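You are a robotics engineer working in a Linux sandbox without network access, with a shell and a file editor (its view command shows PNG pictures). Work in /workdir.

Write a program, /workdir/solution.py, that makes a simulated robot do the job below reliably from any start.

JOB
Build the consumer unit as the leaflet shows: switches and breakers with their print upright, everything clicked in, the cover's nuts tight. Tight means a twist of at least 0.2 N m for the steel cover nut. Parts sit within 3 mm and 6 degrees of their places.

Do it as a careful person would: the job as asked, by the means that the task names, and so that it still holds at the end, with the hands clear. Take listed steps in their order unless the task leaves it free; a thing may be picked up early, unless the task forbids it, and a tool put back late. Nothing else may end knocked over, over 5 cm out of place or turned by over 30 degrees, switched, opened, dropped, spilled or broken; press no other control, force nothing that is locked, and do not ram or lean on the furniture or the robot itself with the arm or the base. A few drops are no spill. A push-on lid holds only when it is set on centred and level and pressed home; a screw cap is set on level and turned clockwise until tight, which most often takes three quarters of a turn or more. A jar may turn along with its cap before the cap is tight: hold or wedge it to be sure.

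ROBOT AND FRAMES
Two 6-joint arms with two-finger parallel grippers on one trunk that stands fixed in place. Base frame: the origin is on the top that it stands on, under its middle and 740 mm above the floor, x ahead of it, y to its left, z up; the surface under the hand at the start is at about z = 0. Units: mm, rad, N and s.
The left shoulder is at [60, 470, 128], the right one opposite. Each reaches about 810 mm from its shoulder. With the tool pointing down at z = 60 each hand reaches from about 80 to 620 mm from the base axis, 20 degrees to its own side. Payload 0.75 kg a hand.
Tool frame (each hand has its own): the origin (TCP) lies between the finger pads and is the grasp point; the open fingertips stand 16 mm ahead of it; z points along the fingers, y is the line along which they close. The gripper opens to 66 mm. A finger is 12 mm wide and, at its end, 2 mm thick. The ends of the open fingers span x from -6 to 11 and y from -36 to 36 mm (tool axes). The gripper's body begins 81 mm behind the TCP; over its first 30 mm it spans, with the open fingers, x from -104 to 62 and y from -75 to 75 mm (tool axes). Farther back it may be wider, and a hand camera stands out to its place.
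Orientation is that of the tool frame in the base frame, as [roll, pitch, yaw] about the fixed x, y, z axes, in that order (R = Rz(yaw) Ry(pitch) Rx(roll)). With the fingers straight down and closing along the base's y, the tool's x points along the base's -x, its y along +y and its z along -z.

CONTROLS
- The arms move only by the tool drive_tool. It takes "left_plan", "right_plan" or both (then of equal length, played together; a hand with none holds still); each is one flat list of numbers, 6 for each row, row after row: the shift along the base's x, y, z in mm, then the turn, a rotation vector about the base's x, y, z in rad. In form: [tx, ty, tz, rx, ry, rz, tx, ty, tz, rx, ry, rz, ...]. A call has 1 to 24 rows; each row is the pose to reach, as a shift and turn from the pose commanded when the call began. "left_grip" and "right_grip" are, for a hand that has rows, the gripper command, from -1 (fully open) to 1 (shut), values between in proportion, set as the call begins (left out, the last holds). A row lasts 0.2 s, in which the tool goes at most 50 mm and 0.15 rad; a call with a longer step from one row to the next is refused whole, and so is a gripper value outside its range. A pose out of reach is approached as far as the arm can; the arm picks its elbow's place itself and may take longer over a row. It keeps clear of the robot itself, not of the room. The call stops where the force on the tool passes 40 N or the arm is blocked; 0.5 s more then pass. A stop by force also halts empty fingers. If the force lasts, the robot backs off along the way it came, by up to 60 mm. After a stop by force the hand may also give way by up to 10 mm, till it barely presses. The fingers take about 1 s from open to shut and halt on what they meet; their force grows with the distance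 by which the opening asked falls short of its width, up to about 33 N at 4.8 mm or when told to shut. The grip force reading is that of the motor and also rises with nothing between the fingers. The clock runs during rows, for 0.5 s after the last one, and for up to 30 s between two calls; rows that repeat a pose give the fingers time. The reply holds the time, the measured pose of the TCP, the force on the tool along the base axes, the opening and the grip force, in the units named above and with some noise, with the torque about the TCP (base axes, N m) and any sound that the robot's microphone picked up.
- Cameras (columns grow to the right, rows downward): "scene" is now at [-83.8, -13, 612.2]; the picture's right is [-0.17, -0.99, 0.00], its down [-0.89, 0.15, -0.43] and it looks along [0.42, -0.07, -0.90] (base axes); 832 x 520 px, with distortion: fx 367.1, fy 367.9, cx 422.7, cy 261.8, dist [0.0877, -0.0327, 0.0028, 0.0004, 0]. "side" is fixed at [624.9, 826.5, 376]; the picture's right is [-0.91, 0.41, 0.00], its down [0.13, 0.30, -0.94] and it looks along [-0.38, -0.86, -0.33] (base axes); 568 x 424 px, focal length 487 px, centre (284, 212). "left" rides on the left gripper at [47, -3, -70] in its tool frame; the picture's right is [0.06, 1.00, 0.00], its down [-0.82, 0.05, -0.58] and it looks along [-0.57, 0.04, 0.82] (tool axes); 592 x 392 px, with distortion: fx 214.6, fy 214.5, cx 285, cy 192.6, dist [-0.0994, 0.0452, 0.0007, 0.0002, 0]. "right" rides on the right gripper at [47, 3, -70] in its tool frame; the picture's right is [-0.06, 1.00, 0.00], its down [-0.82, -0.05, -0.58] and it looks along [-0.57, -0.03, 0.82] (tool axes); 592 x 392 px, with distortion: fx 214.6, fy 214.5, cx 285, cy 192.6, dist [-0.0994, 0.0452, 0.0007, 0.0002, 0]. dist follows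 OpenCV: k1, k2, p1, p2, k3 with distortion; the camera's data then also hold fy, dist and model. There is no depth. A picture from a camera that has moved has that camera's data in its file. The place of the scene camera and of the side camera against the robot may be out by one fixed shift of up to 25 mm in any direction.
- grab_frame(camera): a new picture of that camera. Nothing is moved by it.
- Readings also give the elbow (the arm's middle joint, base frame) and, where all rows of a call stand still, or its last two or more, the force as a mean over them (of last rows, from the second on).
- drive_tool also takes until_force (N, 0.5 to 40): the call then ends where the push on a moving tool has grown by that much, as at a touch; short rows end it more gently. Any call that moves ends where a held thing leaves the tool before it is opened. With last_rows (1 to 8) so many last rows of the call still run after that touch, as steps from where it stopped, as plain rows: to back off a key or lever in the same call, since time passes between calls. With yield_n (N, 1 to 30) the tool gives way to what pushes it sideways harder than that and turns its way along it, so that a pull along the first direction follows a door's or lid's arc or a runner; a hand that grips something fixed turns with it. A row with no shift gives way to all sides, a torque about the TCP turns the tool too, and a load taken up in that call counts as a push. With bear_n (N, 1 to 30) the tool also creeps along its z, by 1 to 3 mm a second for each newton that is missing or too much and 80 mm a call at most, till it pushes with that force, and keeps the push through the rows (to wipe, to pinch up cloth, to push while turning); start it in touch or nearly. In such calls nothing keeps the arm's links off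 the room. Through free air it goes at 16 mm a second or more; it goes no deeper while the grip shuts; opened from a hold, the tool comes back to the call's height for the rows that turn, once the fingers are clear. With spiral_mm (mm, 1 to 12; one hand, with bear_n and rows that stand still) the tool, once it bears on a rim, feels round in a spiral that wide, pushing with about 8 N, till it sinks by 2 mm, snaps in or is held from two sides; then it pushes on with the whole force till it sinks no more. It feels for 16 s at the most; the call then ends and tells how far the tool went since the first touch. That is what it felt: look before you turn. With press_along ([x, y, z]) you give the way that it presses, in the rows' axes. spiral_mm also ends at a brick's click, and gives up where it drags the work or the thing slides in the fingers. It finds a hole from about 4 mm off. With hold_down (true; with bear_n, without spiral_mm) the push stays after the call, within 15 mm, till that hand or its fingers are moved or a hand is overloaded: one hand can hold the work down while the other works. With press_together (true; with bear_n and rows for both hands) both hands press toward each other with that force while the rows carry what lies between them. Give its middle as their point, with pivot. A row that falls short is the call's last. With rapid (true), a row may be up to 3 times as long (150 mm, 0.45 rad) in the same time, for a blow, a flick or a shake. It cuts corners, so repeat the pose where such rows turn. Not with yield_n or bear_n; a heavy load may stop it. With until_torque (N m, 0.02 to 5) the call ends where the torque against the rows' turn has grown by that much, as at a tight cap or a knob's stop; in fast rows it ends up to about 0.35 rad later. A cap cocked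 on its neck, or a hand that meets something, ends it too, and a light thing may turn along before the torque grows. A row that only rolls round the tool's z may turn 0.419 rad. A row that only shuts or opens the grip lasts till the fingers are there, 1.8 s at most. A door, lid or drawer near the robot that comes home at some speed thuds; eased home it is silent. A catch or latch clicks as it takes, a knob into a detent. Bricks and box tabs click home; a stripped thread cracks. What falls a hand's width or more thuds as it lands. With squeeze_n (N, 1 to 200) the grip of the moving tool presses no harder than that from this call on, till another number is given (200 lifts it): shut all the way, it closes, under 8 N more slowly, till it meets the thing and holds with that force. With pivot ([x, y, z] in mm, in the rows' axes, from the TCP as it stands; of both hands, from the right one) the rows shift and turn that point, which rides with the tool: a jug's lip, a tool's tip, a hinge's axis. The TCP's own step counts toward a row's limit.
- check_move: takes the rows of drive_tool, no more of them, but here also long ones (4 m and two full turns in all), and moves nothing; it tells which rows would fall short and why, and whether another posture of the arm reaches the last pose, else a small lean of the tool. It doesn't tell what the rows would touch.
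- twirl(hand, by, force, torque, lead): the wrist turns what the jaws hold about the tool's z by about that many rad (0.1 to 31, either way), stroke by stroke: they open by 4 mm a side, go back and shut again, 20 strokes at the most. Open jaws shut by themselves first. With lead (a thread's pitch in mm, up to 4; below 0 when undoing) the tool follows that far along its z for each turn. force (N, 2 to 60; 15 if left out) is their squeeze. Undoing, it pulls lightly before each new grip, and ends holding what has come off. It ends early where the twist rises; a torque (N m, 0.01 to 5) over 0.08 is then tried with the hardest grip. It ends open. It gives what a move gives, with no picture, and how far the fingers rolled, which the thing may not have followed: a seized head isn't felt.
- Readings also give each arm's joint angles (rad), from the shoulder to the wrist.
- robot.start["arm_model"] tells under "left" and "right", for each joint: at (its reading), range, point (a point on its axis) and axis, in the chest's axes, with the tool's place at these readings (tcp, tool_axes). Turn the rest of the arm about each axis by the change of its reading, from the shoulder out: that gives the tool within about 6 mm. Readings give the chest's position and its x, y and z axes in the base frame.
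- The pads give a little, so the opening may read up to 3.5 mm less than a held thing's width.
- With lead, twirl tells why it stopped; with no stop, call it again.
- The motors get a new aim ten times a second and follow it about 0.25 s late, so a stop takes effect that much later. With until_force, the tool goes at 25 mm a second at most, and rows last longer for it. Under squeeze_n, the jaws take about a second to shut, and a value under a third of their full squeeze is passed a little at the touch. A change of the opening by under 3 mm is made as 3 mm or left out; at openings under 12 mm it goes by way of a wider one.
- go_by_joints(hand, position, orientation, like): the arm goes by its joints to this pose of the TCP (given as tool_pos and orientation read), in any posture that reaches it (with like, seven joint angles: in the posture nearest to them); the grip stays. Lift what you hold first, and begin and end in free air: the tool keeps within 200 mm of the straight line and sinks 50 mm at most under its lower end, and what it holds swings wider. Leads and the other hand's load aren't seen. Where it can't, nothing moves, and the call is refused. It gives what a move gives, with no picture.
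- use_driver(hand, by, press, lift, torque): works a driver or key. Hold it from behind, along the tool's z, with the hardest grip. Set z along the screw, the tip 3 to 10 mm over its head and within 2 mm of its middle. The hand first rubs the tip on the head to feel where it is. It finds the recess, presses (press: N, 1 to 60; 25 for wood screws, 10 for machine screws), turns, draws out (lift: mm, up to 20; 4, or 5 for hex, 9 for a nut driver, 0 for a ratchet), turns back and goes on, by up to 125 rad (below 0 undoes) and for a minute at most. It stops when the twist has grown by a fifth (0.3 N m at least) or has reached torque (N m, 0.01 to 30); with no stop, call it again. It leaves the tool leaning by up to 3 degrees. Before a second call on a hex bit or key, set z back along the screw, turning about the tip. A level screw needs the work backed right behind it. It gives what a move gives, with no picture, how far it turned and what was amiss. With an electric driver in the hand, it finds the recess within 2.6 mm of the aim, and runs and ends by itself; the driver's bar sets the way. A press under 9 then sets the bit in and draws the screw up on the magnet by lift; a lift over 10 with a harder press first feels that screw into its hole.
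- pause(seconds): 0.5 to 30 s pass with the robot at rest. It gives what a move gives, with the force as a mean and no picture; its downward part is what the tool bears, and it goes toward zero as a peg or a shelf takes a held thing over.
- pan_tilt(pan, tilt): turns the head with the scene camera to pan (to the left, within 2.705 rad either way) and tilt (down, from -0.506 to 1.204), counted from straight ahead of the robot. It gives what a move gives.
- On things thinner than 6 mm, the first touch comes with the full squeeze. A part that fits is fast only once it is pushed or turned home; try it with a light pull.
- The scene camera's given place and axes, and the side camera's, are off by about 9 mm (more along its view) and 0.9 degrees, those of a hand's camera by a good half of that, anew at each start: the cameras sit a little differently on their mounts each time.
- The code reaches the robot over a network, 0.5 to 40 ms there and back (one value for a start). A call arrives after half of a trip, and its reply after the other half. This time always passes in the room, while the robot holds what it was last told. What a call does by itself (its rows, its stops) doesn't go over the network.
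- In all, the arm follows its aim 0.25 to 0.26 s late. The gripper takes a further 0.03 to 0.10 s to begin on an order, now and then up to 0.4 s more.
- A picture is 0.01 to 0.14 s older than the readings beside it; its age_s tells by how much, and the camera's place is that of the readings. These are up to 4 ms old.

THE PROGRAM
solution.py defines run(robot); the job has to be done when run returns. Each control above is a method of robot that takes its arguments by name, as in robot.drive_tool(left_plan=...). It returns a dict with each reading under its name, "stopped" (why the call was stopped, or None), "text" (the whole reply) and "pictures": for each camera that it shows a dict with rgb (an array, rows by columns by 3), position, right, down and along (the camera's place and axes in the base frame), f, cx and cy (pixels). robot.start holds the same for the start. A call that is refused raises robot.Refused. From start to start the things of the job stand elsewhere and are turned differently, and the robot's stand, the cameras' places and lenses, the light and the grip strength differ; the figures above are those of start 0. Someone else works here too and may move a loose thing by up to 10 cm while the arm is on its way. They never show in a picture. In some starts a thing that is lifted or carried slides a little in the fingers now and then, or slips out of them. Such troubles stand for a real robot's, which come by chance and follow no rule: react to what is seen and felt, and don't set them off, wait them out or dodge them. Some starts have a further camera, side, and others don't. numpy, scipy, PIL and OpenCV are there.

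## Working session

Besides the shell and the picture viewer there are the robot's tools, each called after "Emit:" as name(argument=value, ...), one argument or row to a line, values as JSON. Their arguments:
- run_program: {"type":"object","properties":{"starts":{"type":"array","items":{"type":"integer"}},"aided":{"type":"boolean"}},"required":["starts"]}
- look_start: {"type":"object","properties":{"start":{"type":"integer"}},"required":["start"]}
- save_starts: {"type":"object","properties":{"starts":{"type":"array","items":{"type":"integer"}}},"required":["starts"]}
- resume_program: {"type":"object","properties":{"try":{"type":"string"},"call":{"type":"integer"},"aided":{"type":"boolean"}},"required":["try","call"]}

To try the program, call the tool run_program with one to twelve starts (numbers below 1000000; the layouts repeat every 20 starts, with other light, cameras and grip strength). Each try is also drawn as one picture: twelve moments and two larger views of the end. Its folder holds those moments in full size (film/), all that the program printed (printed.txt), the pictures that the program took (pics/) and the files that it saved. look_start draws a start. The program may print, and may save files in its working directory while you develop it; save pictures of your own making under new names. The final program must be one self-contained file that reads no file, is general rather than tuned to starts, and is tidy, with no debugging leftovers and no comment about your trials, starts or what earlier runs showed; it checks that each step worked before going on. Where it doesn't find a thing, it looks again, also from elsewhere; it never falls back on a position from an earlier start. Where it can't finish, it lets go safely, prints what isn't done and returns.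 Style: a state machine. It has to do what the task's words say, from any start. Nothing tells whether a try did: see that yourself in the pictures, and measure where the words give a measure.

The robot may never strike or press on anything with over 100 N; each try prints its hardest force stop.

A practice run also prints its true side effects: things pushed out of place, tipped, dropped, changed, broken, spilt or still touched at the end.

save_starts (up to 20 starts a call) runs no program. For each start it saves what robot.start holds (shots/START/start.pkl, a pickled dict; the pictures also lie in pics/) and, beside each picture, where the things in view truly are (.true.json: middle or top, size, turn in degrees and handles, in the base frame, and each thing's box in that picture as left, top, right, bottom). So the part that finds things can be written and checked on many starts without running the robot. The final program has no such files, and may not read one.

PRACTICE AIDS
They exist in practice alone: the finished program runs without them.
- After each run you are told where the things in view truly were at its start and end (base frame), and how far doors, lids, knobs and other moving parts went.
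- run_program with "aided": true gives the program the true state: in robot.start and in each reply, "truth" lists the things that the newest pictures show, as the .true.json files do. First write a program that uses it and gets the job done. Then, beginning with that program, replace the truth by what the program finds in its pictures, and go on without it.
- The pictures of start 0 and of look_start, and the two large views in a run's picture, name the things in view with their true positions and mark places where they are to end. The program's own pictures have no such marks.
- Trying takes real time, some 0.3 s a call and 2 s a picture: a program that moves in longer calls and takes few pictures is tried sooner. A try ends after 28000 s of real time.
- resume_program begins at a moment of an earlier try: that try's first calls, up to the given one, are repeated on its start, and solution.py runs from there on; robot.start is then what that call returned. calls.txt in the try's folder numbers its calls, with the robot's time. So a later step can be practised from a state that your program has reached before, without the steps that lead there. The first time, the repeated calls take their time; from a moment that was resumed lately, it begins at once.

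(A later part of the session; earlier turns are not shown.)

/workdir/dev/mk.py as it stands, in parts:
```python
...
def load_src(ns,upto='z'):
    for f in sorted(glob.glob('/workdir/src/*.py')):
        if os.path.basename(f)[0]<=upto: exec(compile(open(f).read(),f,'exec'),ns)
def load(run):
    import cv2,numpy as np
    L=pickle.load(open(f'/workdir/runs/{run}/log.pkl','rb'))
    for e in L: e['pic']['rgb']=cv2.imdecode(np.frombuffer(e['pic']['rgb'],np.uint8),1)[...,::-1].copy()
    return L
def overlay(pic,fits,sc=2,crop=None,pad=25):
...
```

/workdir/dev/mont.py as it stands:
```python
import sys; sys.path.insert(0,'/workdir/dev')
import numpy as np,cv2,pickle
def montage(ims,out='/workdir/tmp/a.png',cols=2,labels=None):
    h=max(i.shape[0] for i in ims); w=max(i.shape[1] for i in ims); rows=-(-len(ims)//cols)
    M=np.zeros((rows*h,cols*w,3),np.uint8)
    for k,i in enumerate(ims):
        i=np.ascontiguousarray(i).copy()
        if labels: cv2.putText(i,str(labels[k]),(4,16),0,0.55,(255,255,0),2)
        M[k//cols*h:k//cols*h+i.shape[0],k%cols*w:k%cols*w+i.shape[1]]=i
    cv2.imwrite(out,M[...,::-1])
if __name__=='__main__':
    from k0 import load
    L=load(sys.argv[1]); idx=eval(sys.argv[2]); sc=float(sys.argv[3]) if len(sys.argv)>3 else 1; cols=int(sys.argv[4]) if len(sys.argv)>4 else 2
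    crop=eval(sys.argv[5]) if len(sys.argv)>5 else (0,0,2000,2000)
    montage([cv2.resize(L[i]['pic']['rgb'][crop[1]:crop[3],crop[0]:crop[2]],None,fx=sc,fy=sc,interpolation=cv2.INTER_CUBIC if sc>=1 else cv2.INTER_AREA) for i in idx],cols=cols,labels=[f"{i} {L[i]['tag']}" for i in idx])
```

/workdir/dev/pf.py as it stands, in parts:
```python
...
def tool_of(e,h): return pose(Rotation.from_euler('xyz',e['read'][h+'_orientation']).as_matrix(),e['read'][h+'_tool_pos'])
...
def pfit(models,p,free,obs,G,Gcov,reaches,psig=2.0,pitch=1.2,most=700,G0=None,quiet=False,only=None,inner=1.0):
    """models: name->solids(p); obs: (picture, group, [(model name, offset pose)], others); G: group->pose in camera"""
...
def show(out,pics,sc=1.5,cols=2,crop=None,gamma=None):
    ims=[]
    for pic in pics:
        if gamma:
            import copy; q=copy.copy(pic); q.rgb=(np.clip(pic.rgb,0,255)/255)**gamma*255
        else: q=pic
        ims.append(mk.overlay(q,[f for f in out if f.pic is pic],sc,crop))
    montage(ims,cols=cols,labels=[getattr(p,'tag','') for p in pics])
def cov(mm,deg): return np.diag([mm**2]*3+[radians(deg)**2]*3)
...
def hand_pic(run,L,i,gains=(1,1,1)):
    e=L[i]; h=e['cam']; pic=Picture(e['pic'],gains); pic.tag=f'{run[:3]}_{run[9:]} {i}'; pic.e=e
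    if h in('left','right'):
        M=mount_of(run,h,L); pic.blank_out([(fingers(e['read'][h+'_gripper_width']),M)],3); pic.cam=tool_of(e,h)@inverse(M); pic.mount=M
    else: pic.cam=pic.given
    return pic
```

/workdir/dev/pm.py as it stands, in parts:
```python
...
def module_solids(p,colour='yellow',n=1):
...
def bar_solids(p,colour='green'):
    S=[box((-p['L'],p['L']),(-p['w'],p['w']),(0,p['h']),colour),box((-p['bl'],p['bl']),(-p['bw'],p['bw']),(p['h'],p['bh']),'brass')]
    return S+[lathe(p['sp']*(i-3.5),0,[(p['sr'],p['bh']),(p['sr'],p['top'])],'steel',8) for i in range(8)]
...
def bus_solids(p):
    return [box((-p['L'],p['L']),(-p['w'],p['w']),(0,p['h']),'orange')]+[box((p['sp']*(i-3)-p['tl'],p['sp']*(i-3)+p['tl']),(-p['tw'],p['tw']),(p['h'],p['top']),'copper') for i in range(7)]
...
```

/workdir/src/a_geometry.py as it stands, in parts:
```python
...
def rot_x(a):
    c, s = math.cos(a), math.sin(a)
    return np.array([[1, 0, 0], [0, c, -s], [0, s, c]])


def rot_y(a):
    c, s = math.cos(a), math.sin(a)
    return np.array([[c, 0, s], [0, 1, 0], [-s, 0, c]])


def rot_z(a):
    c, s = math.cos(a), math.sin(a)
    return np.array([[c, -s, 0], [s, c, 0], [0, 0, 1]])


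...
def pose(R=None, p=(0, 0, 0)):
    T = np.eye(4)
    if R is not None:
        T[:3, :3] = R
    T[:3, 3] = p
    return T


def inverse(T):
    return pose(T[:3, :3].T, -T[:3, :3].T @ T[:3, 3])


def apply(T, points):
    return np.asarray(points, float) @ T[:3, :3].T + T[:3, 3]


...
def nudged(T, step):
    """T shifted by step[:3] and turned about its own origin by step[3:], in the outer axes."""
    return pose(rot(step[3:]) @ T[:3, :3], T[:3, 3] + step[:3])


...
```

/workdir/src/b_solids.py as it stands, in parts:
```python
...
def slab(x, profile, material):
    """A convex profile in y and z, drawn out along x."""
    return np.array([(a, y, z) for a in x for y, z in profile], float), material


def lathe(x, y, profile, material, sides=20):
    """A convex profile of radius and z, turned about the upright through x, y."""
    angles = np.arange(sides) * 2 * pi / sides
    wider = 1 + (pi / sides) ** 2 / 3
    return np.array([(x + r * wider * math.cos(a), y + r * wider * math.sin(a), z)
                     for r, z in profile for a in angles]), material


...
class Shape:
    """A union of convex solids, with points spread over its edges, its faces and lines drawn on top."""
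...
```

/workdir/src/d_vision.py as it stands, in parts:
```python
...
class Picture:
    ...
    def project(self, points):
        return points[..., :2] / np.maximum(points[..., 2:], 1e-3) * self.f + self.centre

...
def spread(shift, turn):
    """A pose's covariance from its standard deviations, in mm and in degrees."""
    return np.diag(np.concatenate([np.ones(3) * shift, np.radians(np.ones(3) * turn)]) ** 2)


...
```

View /workdir/tmp/a.png

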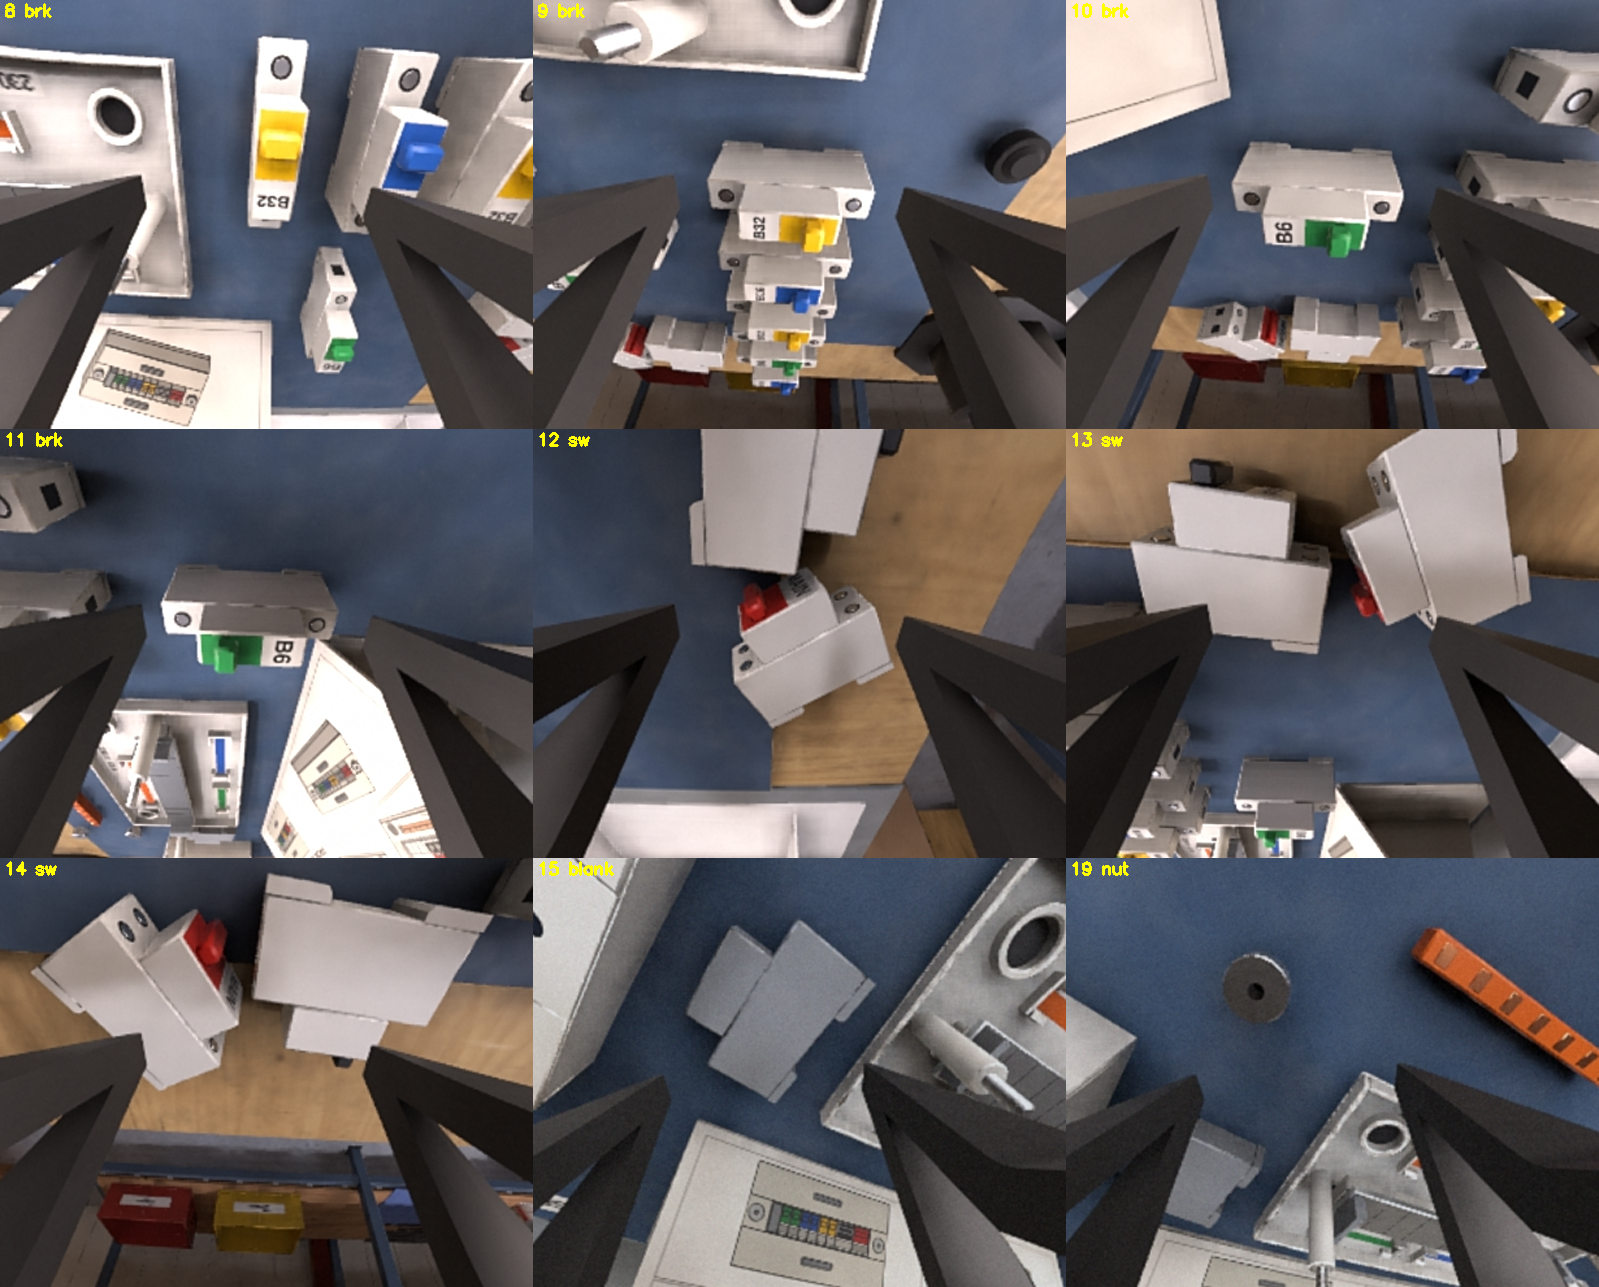

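```bash
cd /workdir; cat > tmp/fmod.py <<'EOF'
import sys,pickle,time; sys.path.insert(0,'/workdir/dev')
import mk; mk.load_src(globals())
for f in ('pf','pm'): exec(open(f'/workdir/dev/{f}.py').read())
run='004_start4'; L=mk.load(run)
corr={'left':np.r_[-3.2,-6.2,-1,np.radians([-.6,-2.9,-.3])],'right':np.zeros(6)}
def cam(pic):
    h=pic.e['cam']; return nudged(tool_of(pic.e,h),corr[h])@inverse(pic.mount)
def brute(pic,S,centre,Rs,c=cov(5,3)):
    best=None
    for R in Rs:
        g=inverse(cam(pic))@pose(R,np.array(centre)-R@S.middle); f=Fit(pic,S,g,c)
        if best is None or f.support*f.match>best.support*best.match: best=f; f.R=R
    return best
if __name__=='__main__':
    pics={i:hand_pic(run,L,i) for i in (8,9,10,11,12,13,14,15)}
    M={'y':lambda p:module_solids(p,'yellow'),'g':lambda p:module_solids(p,'green'),'b':lambda p:module_solids(p,'blue'),'r':lambda p:module_solids(p,'red',2),'k':lambda p:module_solids(p,'black',2),'n':lambda p:module_solids(p,None)}
    p=dict(MODULE,nose_in=.3,f0=18.5,fx=0,fy=0,fc=2)
    S={m:Shape(f(p)) for m,f in M.items()}
    G={}; obs=[]
    up=[rot_z(radians(-91))]
    side=[rot_z(a)@rot_y(s*pi/2) for a in np.arange(12)*pi/6 for s in (1,-1)]
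    for i,m,c,Rs in ((8,'y',(316,242,46),up),(9,'y',(316,242,46),up),(10,'g',(441,296,46),up),(11,'g',(441,296,46),up),(8,'g',(441,296,46),up),(12,'r',(505,491,25),side),(13,'r',(505,491,25),side),(14,'r',(505,491,25),side),(13,'k',(422,482,27),side),(14,'k',(422,482,27),side),(15,'n',(393,-150,18),side)):
        f=brute(pics[i],S[m],c,Rs,cov(5,3) if len(Rs)<2 else spread(6,6)); print(i,m,'%.2f %.0f'%(f.match,f.support),np.degrees(Rotation.from_matrix((cam(pics[i])@f.pose)[:3,:3]).as_euler('zyx')).round(0),(cam(pics[i])@f.pose@np.r_[S[m].middle,1]).round(0))
        G[i,m]=f.pose; obs.append((i,(i,m),[(m,np.eye(4))]))
    pickle.dump((G,obs),open('/workdir/tmp/fmod.pkl','wb'))
    obs=[(pics[i],g,pl,[]) for i,g,pl in obs]
    p,G,out=pfit(M,p,[],obs,G,cov(3,2),(4,))
    show(out,list(pics.values()),1.3,3,(90,0,500,330))
EOF
time python3 tmp/fmod.py
```

```text
004_start4 left [(np.float64(0.99), [35.7, -3.4, -60.0]), (np.float64(0.94), [35.7, -3.4, -60.0]), (np.float64(0.94), [35.7, -3.5, -59.9])]
004_start4 right [(np.float64(0.94), [48.1, 10.1, -65.2]), (np.float64(0.93), [48.1, 10.0, -65.2]), (np.float64(0.9), [48.1, 10.1, -65.1])]
8 y 0.79 202 [-91.   2.  -2.] [314. 240.  46.   1.]
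9 y 0.89 225 [-91.  -1.  -1.] [314. 244.  45.   1.]
10 g 0.88 229 [-91.  -1.  -2.] [438. 295.  44.   1.]
11 g 0.85 223 [-91.  -0.  -1.] [439. 288.  46.   1.]
8 g 0.91 174 [-90.   1.  -1.] [439. 294.  46.   1.]
12 r 0.88 257 [ 93. -61.  82.] [504. 481.  24.   1.]
13 r 0.87 213 [ 93. -61.  83.] [504. 480.  26.   1.]
14 r 0.85 304 [ 93. -61.  82.] [503. 483.  24.   1.]
13 k 0.71 198 [-92.   5. -95.] [420. 470.  25.   1.]
14 k 0.83 151 [-91.   5. -92.] [419. 473.  24.   1.]
15 n 0.96 159 [89. -9. 90.] [ 394. -152.   17.    1.]
reach 4 match 0.85 rms 0.59

real	0m19.475s
user	0m31.403s
sys	0m0.418s
```

View /workdir/tmp/a.png

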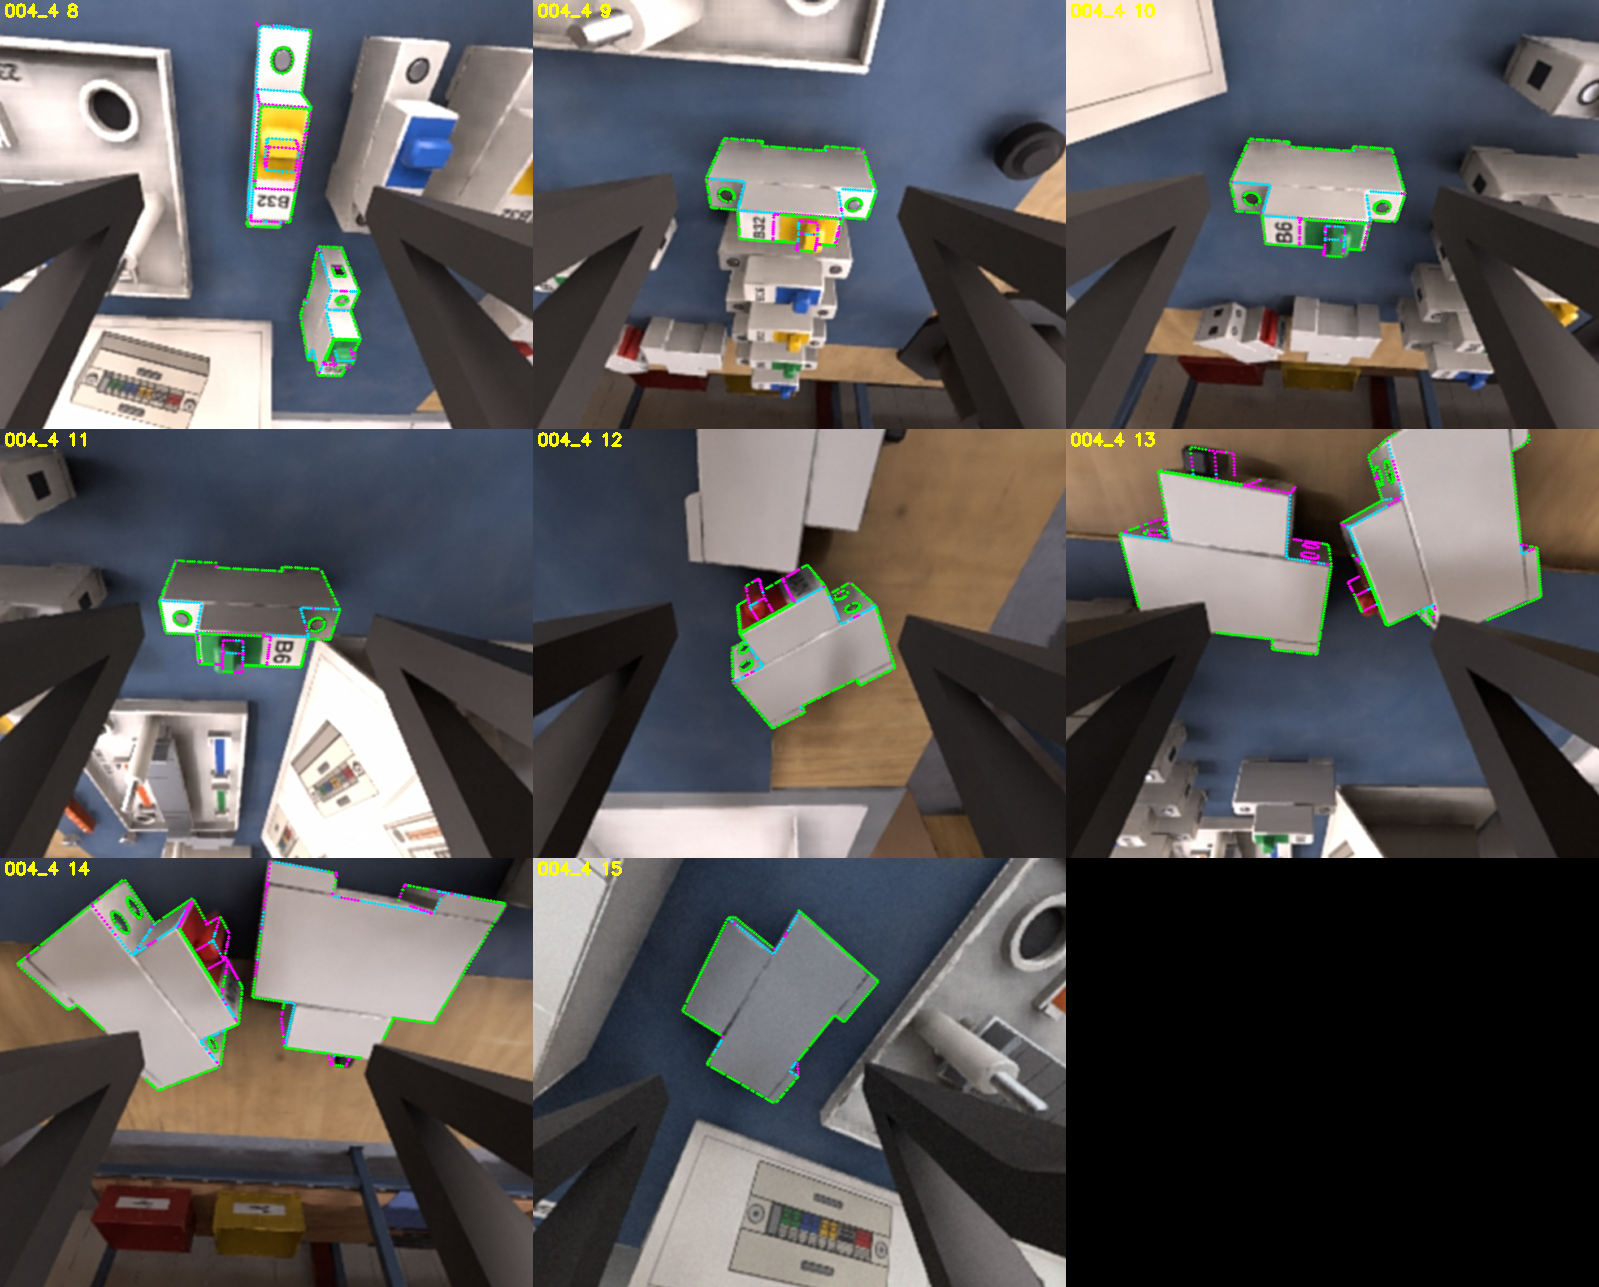

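```bash
cd /workdir; export OMP_NUM_THREADS=1 OPENBLAS_NUM_THREADS=1; cat > tmp/fmod2.py <<'EOF'
exec(open('/workdir/tmp/fmod.py').read().split("if __name__")[0])
def module_solids(p,colour='yellow',n=1):
    w=p['w'] if n==1 else p['w2']; body='grey' if colour is None else 'white'; nw=w-p['nose_in']
    S=[box((-w,w),(-p['L'],p['L']),(p['foot'],p['sh']),body),box((-nw,nw),(-p['nl'],p['nl']),(p['sh'],p['top']),body)]
    for s in (-1,1):
        S+=[slab((-w+p['fx'],w-p['fx']),[(s*y,z) for y,z in((p['f0'],p['foot']),(p['f1'],p['foot']),(p['f0'],p['fc']),(p['f0']+p['fy'],0),(p['f1'],0))],body)]
        if colour:
            for x in ((0,) if n==1 else (-p['sx'],p['sx'])):
                S+=[lathe(x,s*p['sy'],[(p['sr'],p['sh']),(p['sr'],p['sh']+.3)],'steel',10),box((x-p['hw'],x+p['hw']),(s*p['L'],s*(p['L']+.2)),(p['h0'],p['h1']),'black')]
    if colour:
        lw=p['lw'] if n==1 else p['lw2']
        S+=[box((-nw+p['pin'],nw-p['pin']),(p['p0'],p['p1']),(p['top'],p['top']+.2),colour),box((-lw,lw),(p['l0'],p['l1']),(p['top'],p['lh']),colour)]
    return S
pics={i:hand_pic(run,L,i) for i in (8,9,10,11,12,13,14,15)}
M={'y':lambda p:module_solids(p,'yellow'),'g':lambda p:module_solids(p,'green'),'b':lambda p:module_solids(p,'blue'),'r':lambda p:module_solids(p,'red',2),'k':lambda p:module_solids(p,'black',2),'n':lambda p:module_solids(p,None)}
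p=dict(MODULE,nose_in=.2,f0=18,fx=.2,fy=1.5,fc=2,w2=17.7,lw2=12,sx=9,p0=-20,p1=4,l0=-13,l1=-7,lh=73.5,f1=40.9)
G,obs=pickle.load(open('/workdir/tmp/fmod.pkl','rb'))
obs=[(pics[i],g,pl,[]) for i,g,pl in obs]
free=[k for k in p if k not in('L','fo','lk')]
p,G,out=pfit(M,p,free,obs,G,cov(3,2),(4,3,3,2),psig=.7)
show(out,[pics[i] for i in (8,9,10,11,12,13,14)],2.,3,'auto')
EOF
time python3 tmp/fmod2.py
```

```text
004_start4 left [(np.float64(0.99), [35.7, -3.4, -60.0]), (np.float64(0.94), [35.7, -3.4, -60.0]), (np.float64(0.94), [35.7, -3.5, -59.9])]
004_start4 right [(np.float64(0.94), [48.1, 10.1, -65.2]), (np.float64(0.93), [48.1, 10.0, -65.2]), (np.float64(0.9), [48.1, 10.1, -65.1])]
reach 4 match 0.90 rms 0.50
reach 3 match 0.93 rms 0.44
reach 3 match 0.92 rms 0.45
reach 2 match 0.92 rms 0.44
w=8.59(0.05), nose_in=0.56(0.06), foot=5.49(0.09), sh=43.87(0.10), nl=22.37(0.04), top=66.27(0.10), f0=17.96(0.10), f1=41.22(0.09), fc=2.30(0.17), fx=-0.21(0.10), fy=1.80(0.30), sy=32.10(0.05), sr=4.15(0.04), hw=3.71(0.27), h0=21.79(0.39), h1=30.71(0.39), lw=5.27(0.13), pin=0.06(0.06), p0=-20.75(0.07), p1=4.20(0.08), l0=-14.65(0.10), l1=-7.09(0.09), lh=74.17(0.13), w2=17.66(0.12), lw2=14.38(0.27), sx=9.07(0.12)
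real	0m7.574s
user	0m7.270s
sys	0m0.245s
```

View /workdir/tmp/a.png

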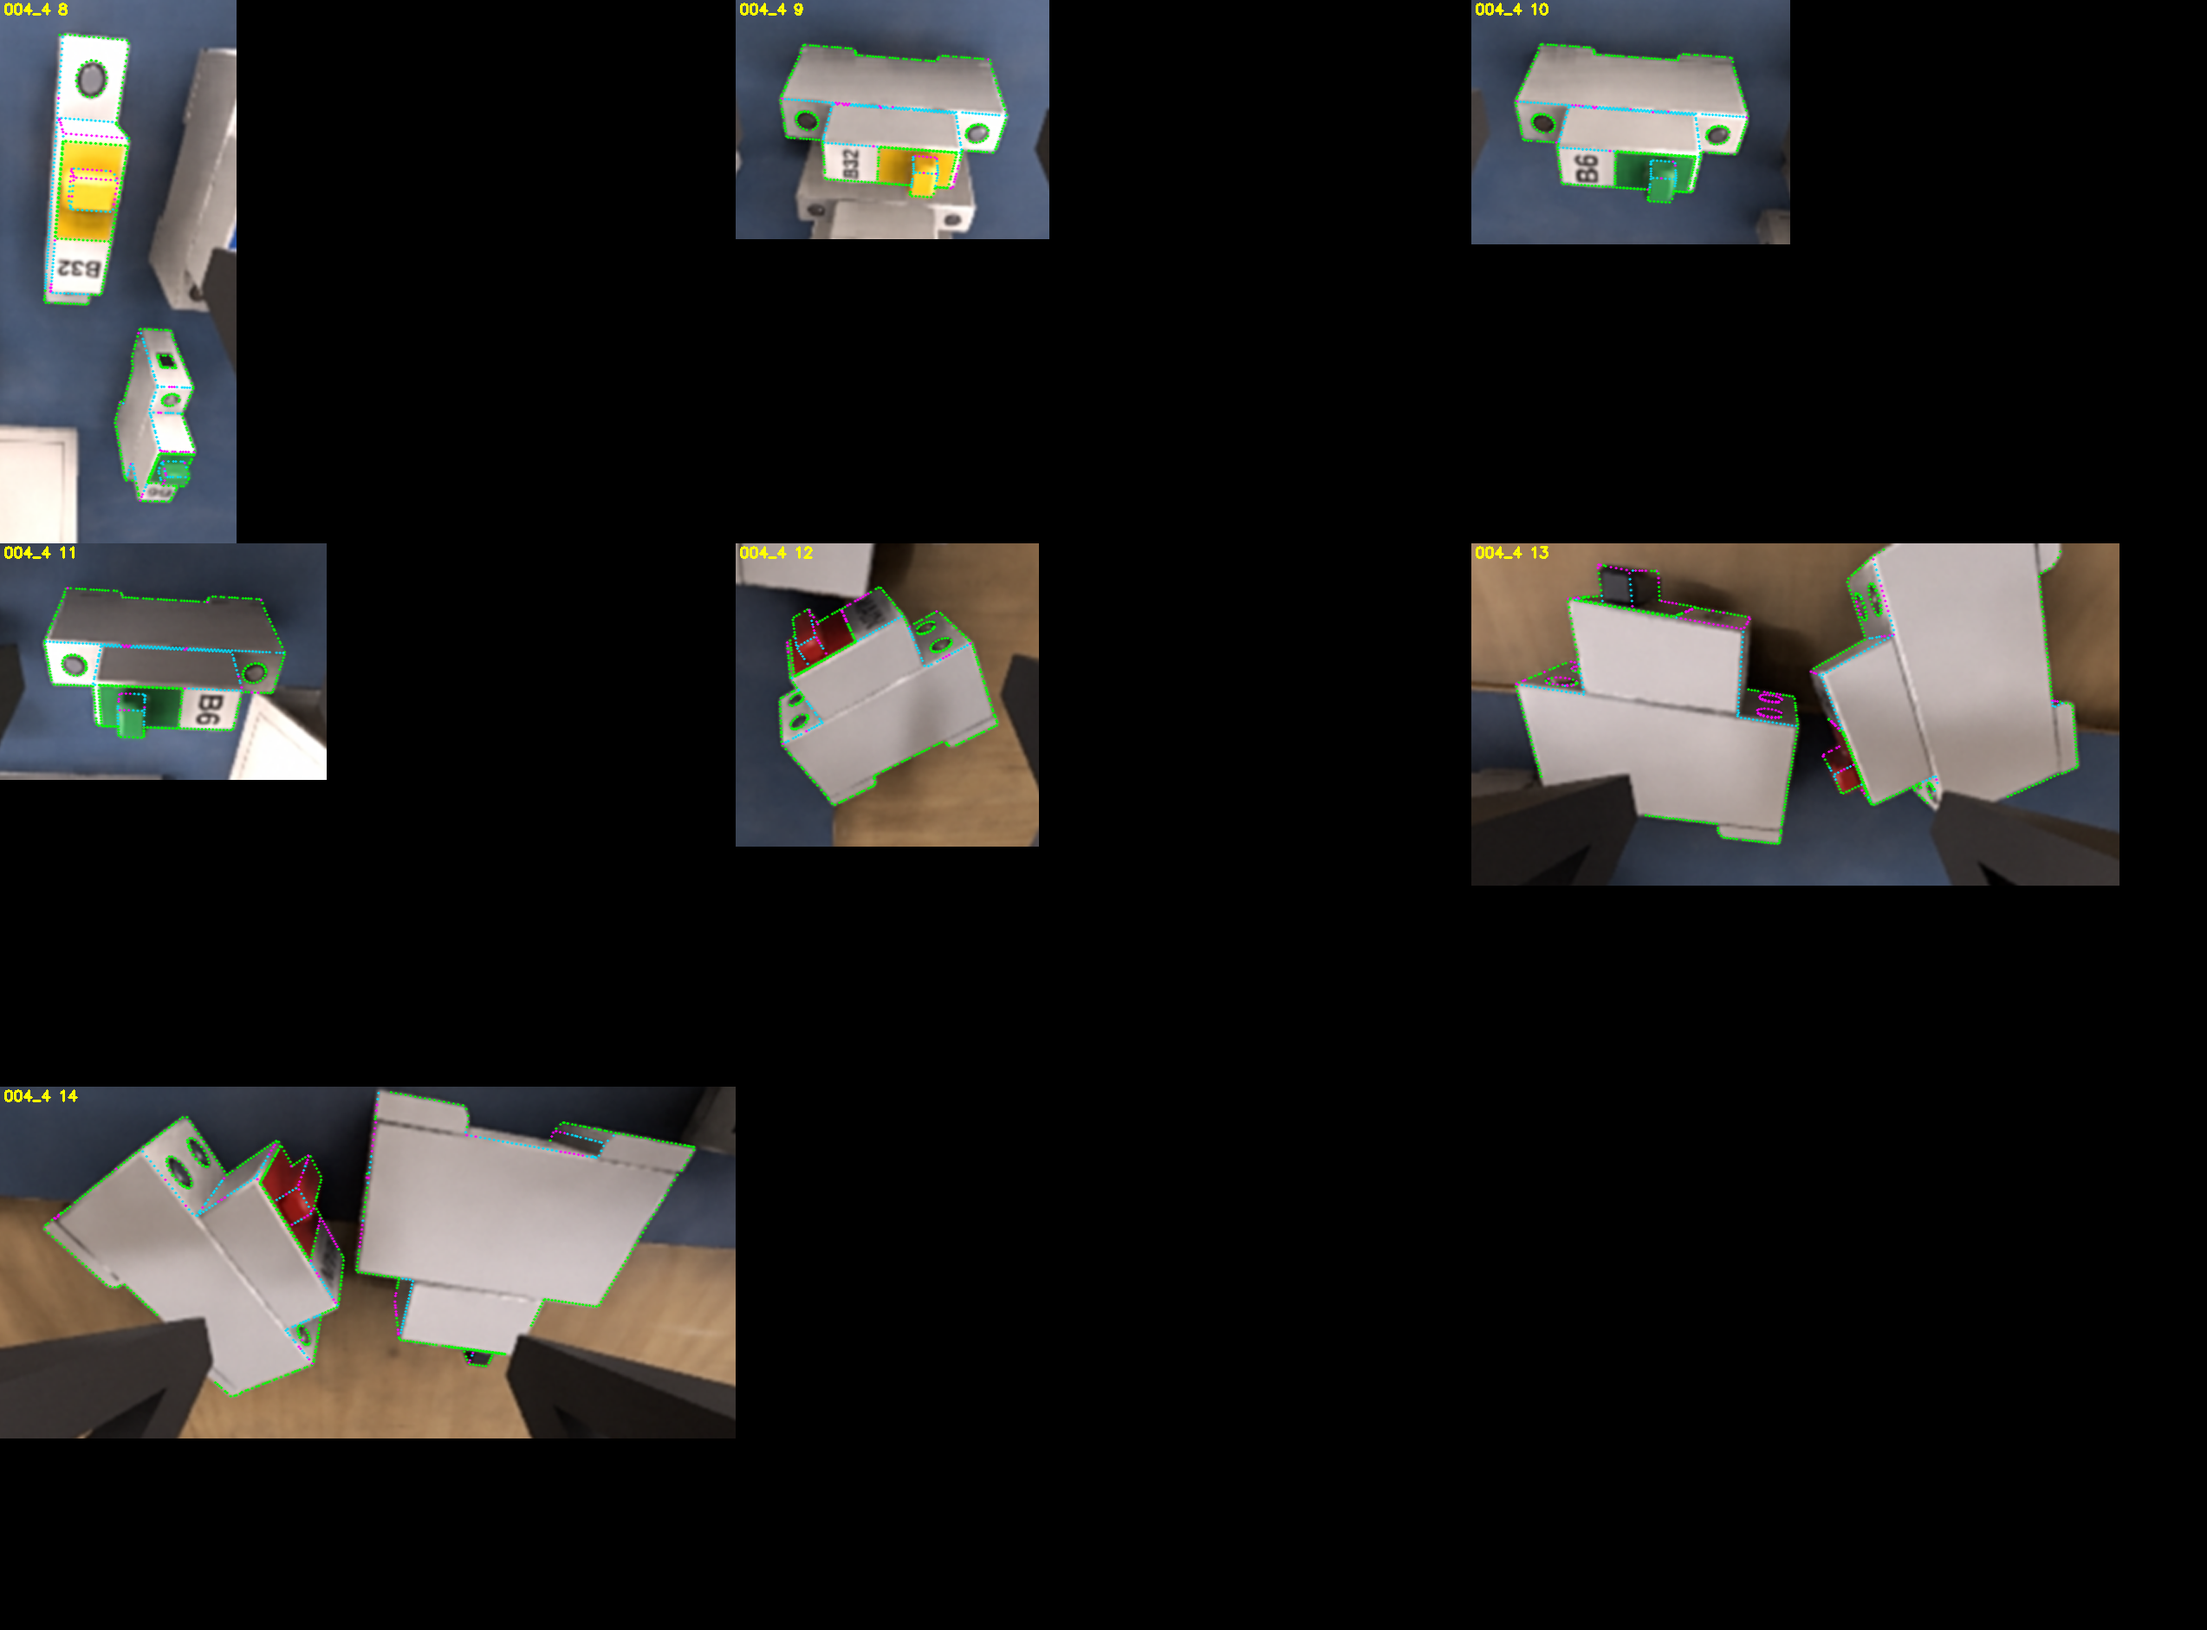

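```bash
cd /workdir; export OMP_NUM_THREADS=1 OPENBLAS_NUM_THREADS=1; cat >> dev/pf.py <<'EOF'
def tiles(out,pics,size=(520,380),cols=3,gamma=None,pad=14,name='a'):
    ims=[]
    for pic in pics:
        fs=[f for f in out if f.pic is pic and len(f.outline)]
        if not fs: continue
        a=np.vstack([pic.project(apply(f.pose,f.outline.points)) for f in fs]); lo=np.maximum(a.min(0)-pad,0); hi=np.minimum(a.max(0)+pad,(pic.width,pic.height))
        sc=min(size[0]/(hi-lo)[0],size[1]/(hi-lo)[1],6)
        import copy; q=copy.copy(pic)
        if gamma: q.rgb=(np.clip(pic.rgb,0,255)/255)**gamma*255
        ims.append(cv2.copyMakeBorder(mk.overlay(q,fs,sc,(*lo,*hi))[:size[1],:size[0]],0,0,0,0,0))
    montage(ims,cols=cols,labels=[getattr(p,'tag','') for p in pics],out=f'/workdir/tmp/{name}.png')
EOF
cat > tmp/fbar.py <<'EOF'
exec(open('/workdir/tmp/fmod.py').read().split("if __name__")[0])
pics={i:hand_pic(run,L,i) for i in (0,1,2,3,4,5,6,7,19,20,21,22,23,24)}
M={'g':lambda p:bar_solids(p,'green'),'b':lambda p:bar_solids(p,'blue')}
p=dict(BAR); S={m:Shape(f(p),.8) for m,f in M.items()}; G={}; obs=[]
side=lambda y:[rot_z(radians(y)+a)@rot_x(pi/2) for a in (0,pi)]
for i,m,c,Rs in [(i,'g',(168,63,15),side(175)) for i in (4,5,6,7)]+[(i,'b',(151,-21,14),side(44)) for i in (23,24)]:
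    f=brute(pics[i],S[m],c,Rs,spread(5,4)); print(i,m,'%.2f %.0f'%(f.match,f.support),(cam(pics[i])@f.pose@np.r_[S[m].middle,1]).round(0))
    G[i,m]=f.pose; obs.append((pics[i],(i,m),[(m,np.eye(4))],[]))
p,G,out=pfit(M,p,[k for k in p if k not in('L',)],obs,G,cov(3,2),(5,4,3,2),psig=.7,pitch=.8)
M={'o':bus_solids}; p=dict(BUS); S=Shape(bus_solids(p),.8); G={}; obs=[]
for i in (20,21,22):
    f=brute(pics[i],S,(222,-36,16),[rot_z(radians(-91))],spread(5,4)); print(i,'%.2f %.0f'%(f.match,f.support))
    G[i]=f.pose; obs.append((pics[i],i,[('o',np.eye(4))],[]))
p,G,out2=pfit(M,p,[k for k in p if k not in('L','top')],obs,G,cov(3,2),(5,4,3,2),psig=.7,pitch=.8)
tiles(out+out2,[pics[i] for i in (4,5,6,7,23,24,20,21,22)])
EOF
time python3 tmp/fbar.py
```

```text
004_start4 left [(np.float64(0.99), [35.7, -3.4, -60.0]), (np.float64(0.94), [35.7, -3.4, -60.0]), (np.float64(0.94), [35.7, -3.5, -59.9])]
004_start4 right [(np.float64(0.94), [48.1, 10.1, -65.2]), (np.float64(0.93), [48.1, 10.0, -65.2]), (np.float64(0.9), [48.1, 10.1, -65.1])]
4 g 0.77 342 [173.  67.  17.   1.]
5 g 0.77 357 [171.  63.  12.   1.]
6 g 0.82 211 [170.  67.  17.   1.]
7 g 0.82 234 [172.  68.  16.   1.]
23 b 0.79 297 [150. -23.  12.   1.]
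24 b 0.78 217 [152. -24.  19.   1.]
reach 5 match 0.82 rms 0.81
reach 4 match 0.83 rms 0.69
reach 3 match 0.84 rms 0.61
reach 2 match 0.83 rms 0.59
w=5.97(0.07), h=14.84(0.05), bl=36.44(0.05), bw=4.24(0.04), bh=23.87(0.05), sp=9.23(0.02), sr=2.52(0.02), top=25.42(0.06)
20 0.99 396
21 0.91 342
22 0.94 216
reach 5 match 0.96 rms 0.61
reach 4 match 0.94 rms 0.56
reach 3 match 0.95 rms 0.49
reach 2 match 0.95 rms 0.50
w=5.93(0.03), h=12.87(0.06), sp=18.13(0.03), tl=2.75(0.03), tw=3.63(0.04)
real	0m9.661s
user	0m9.095s
sys	0m0.507s
```

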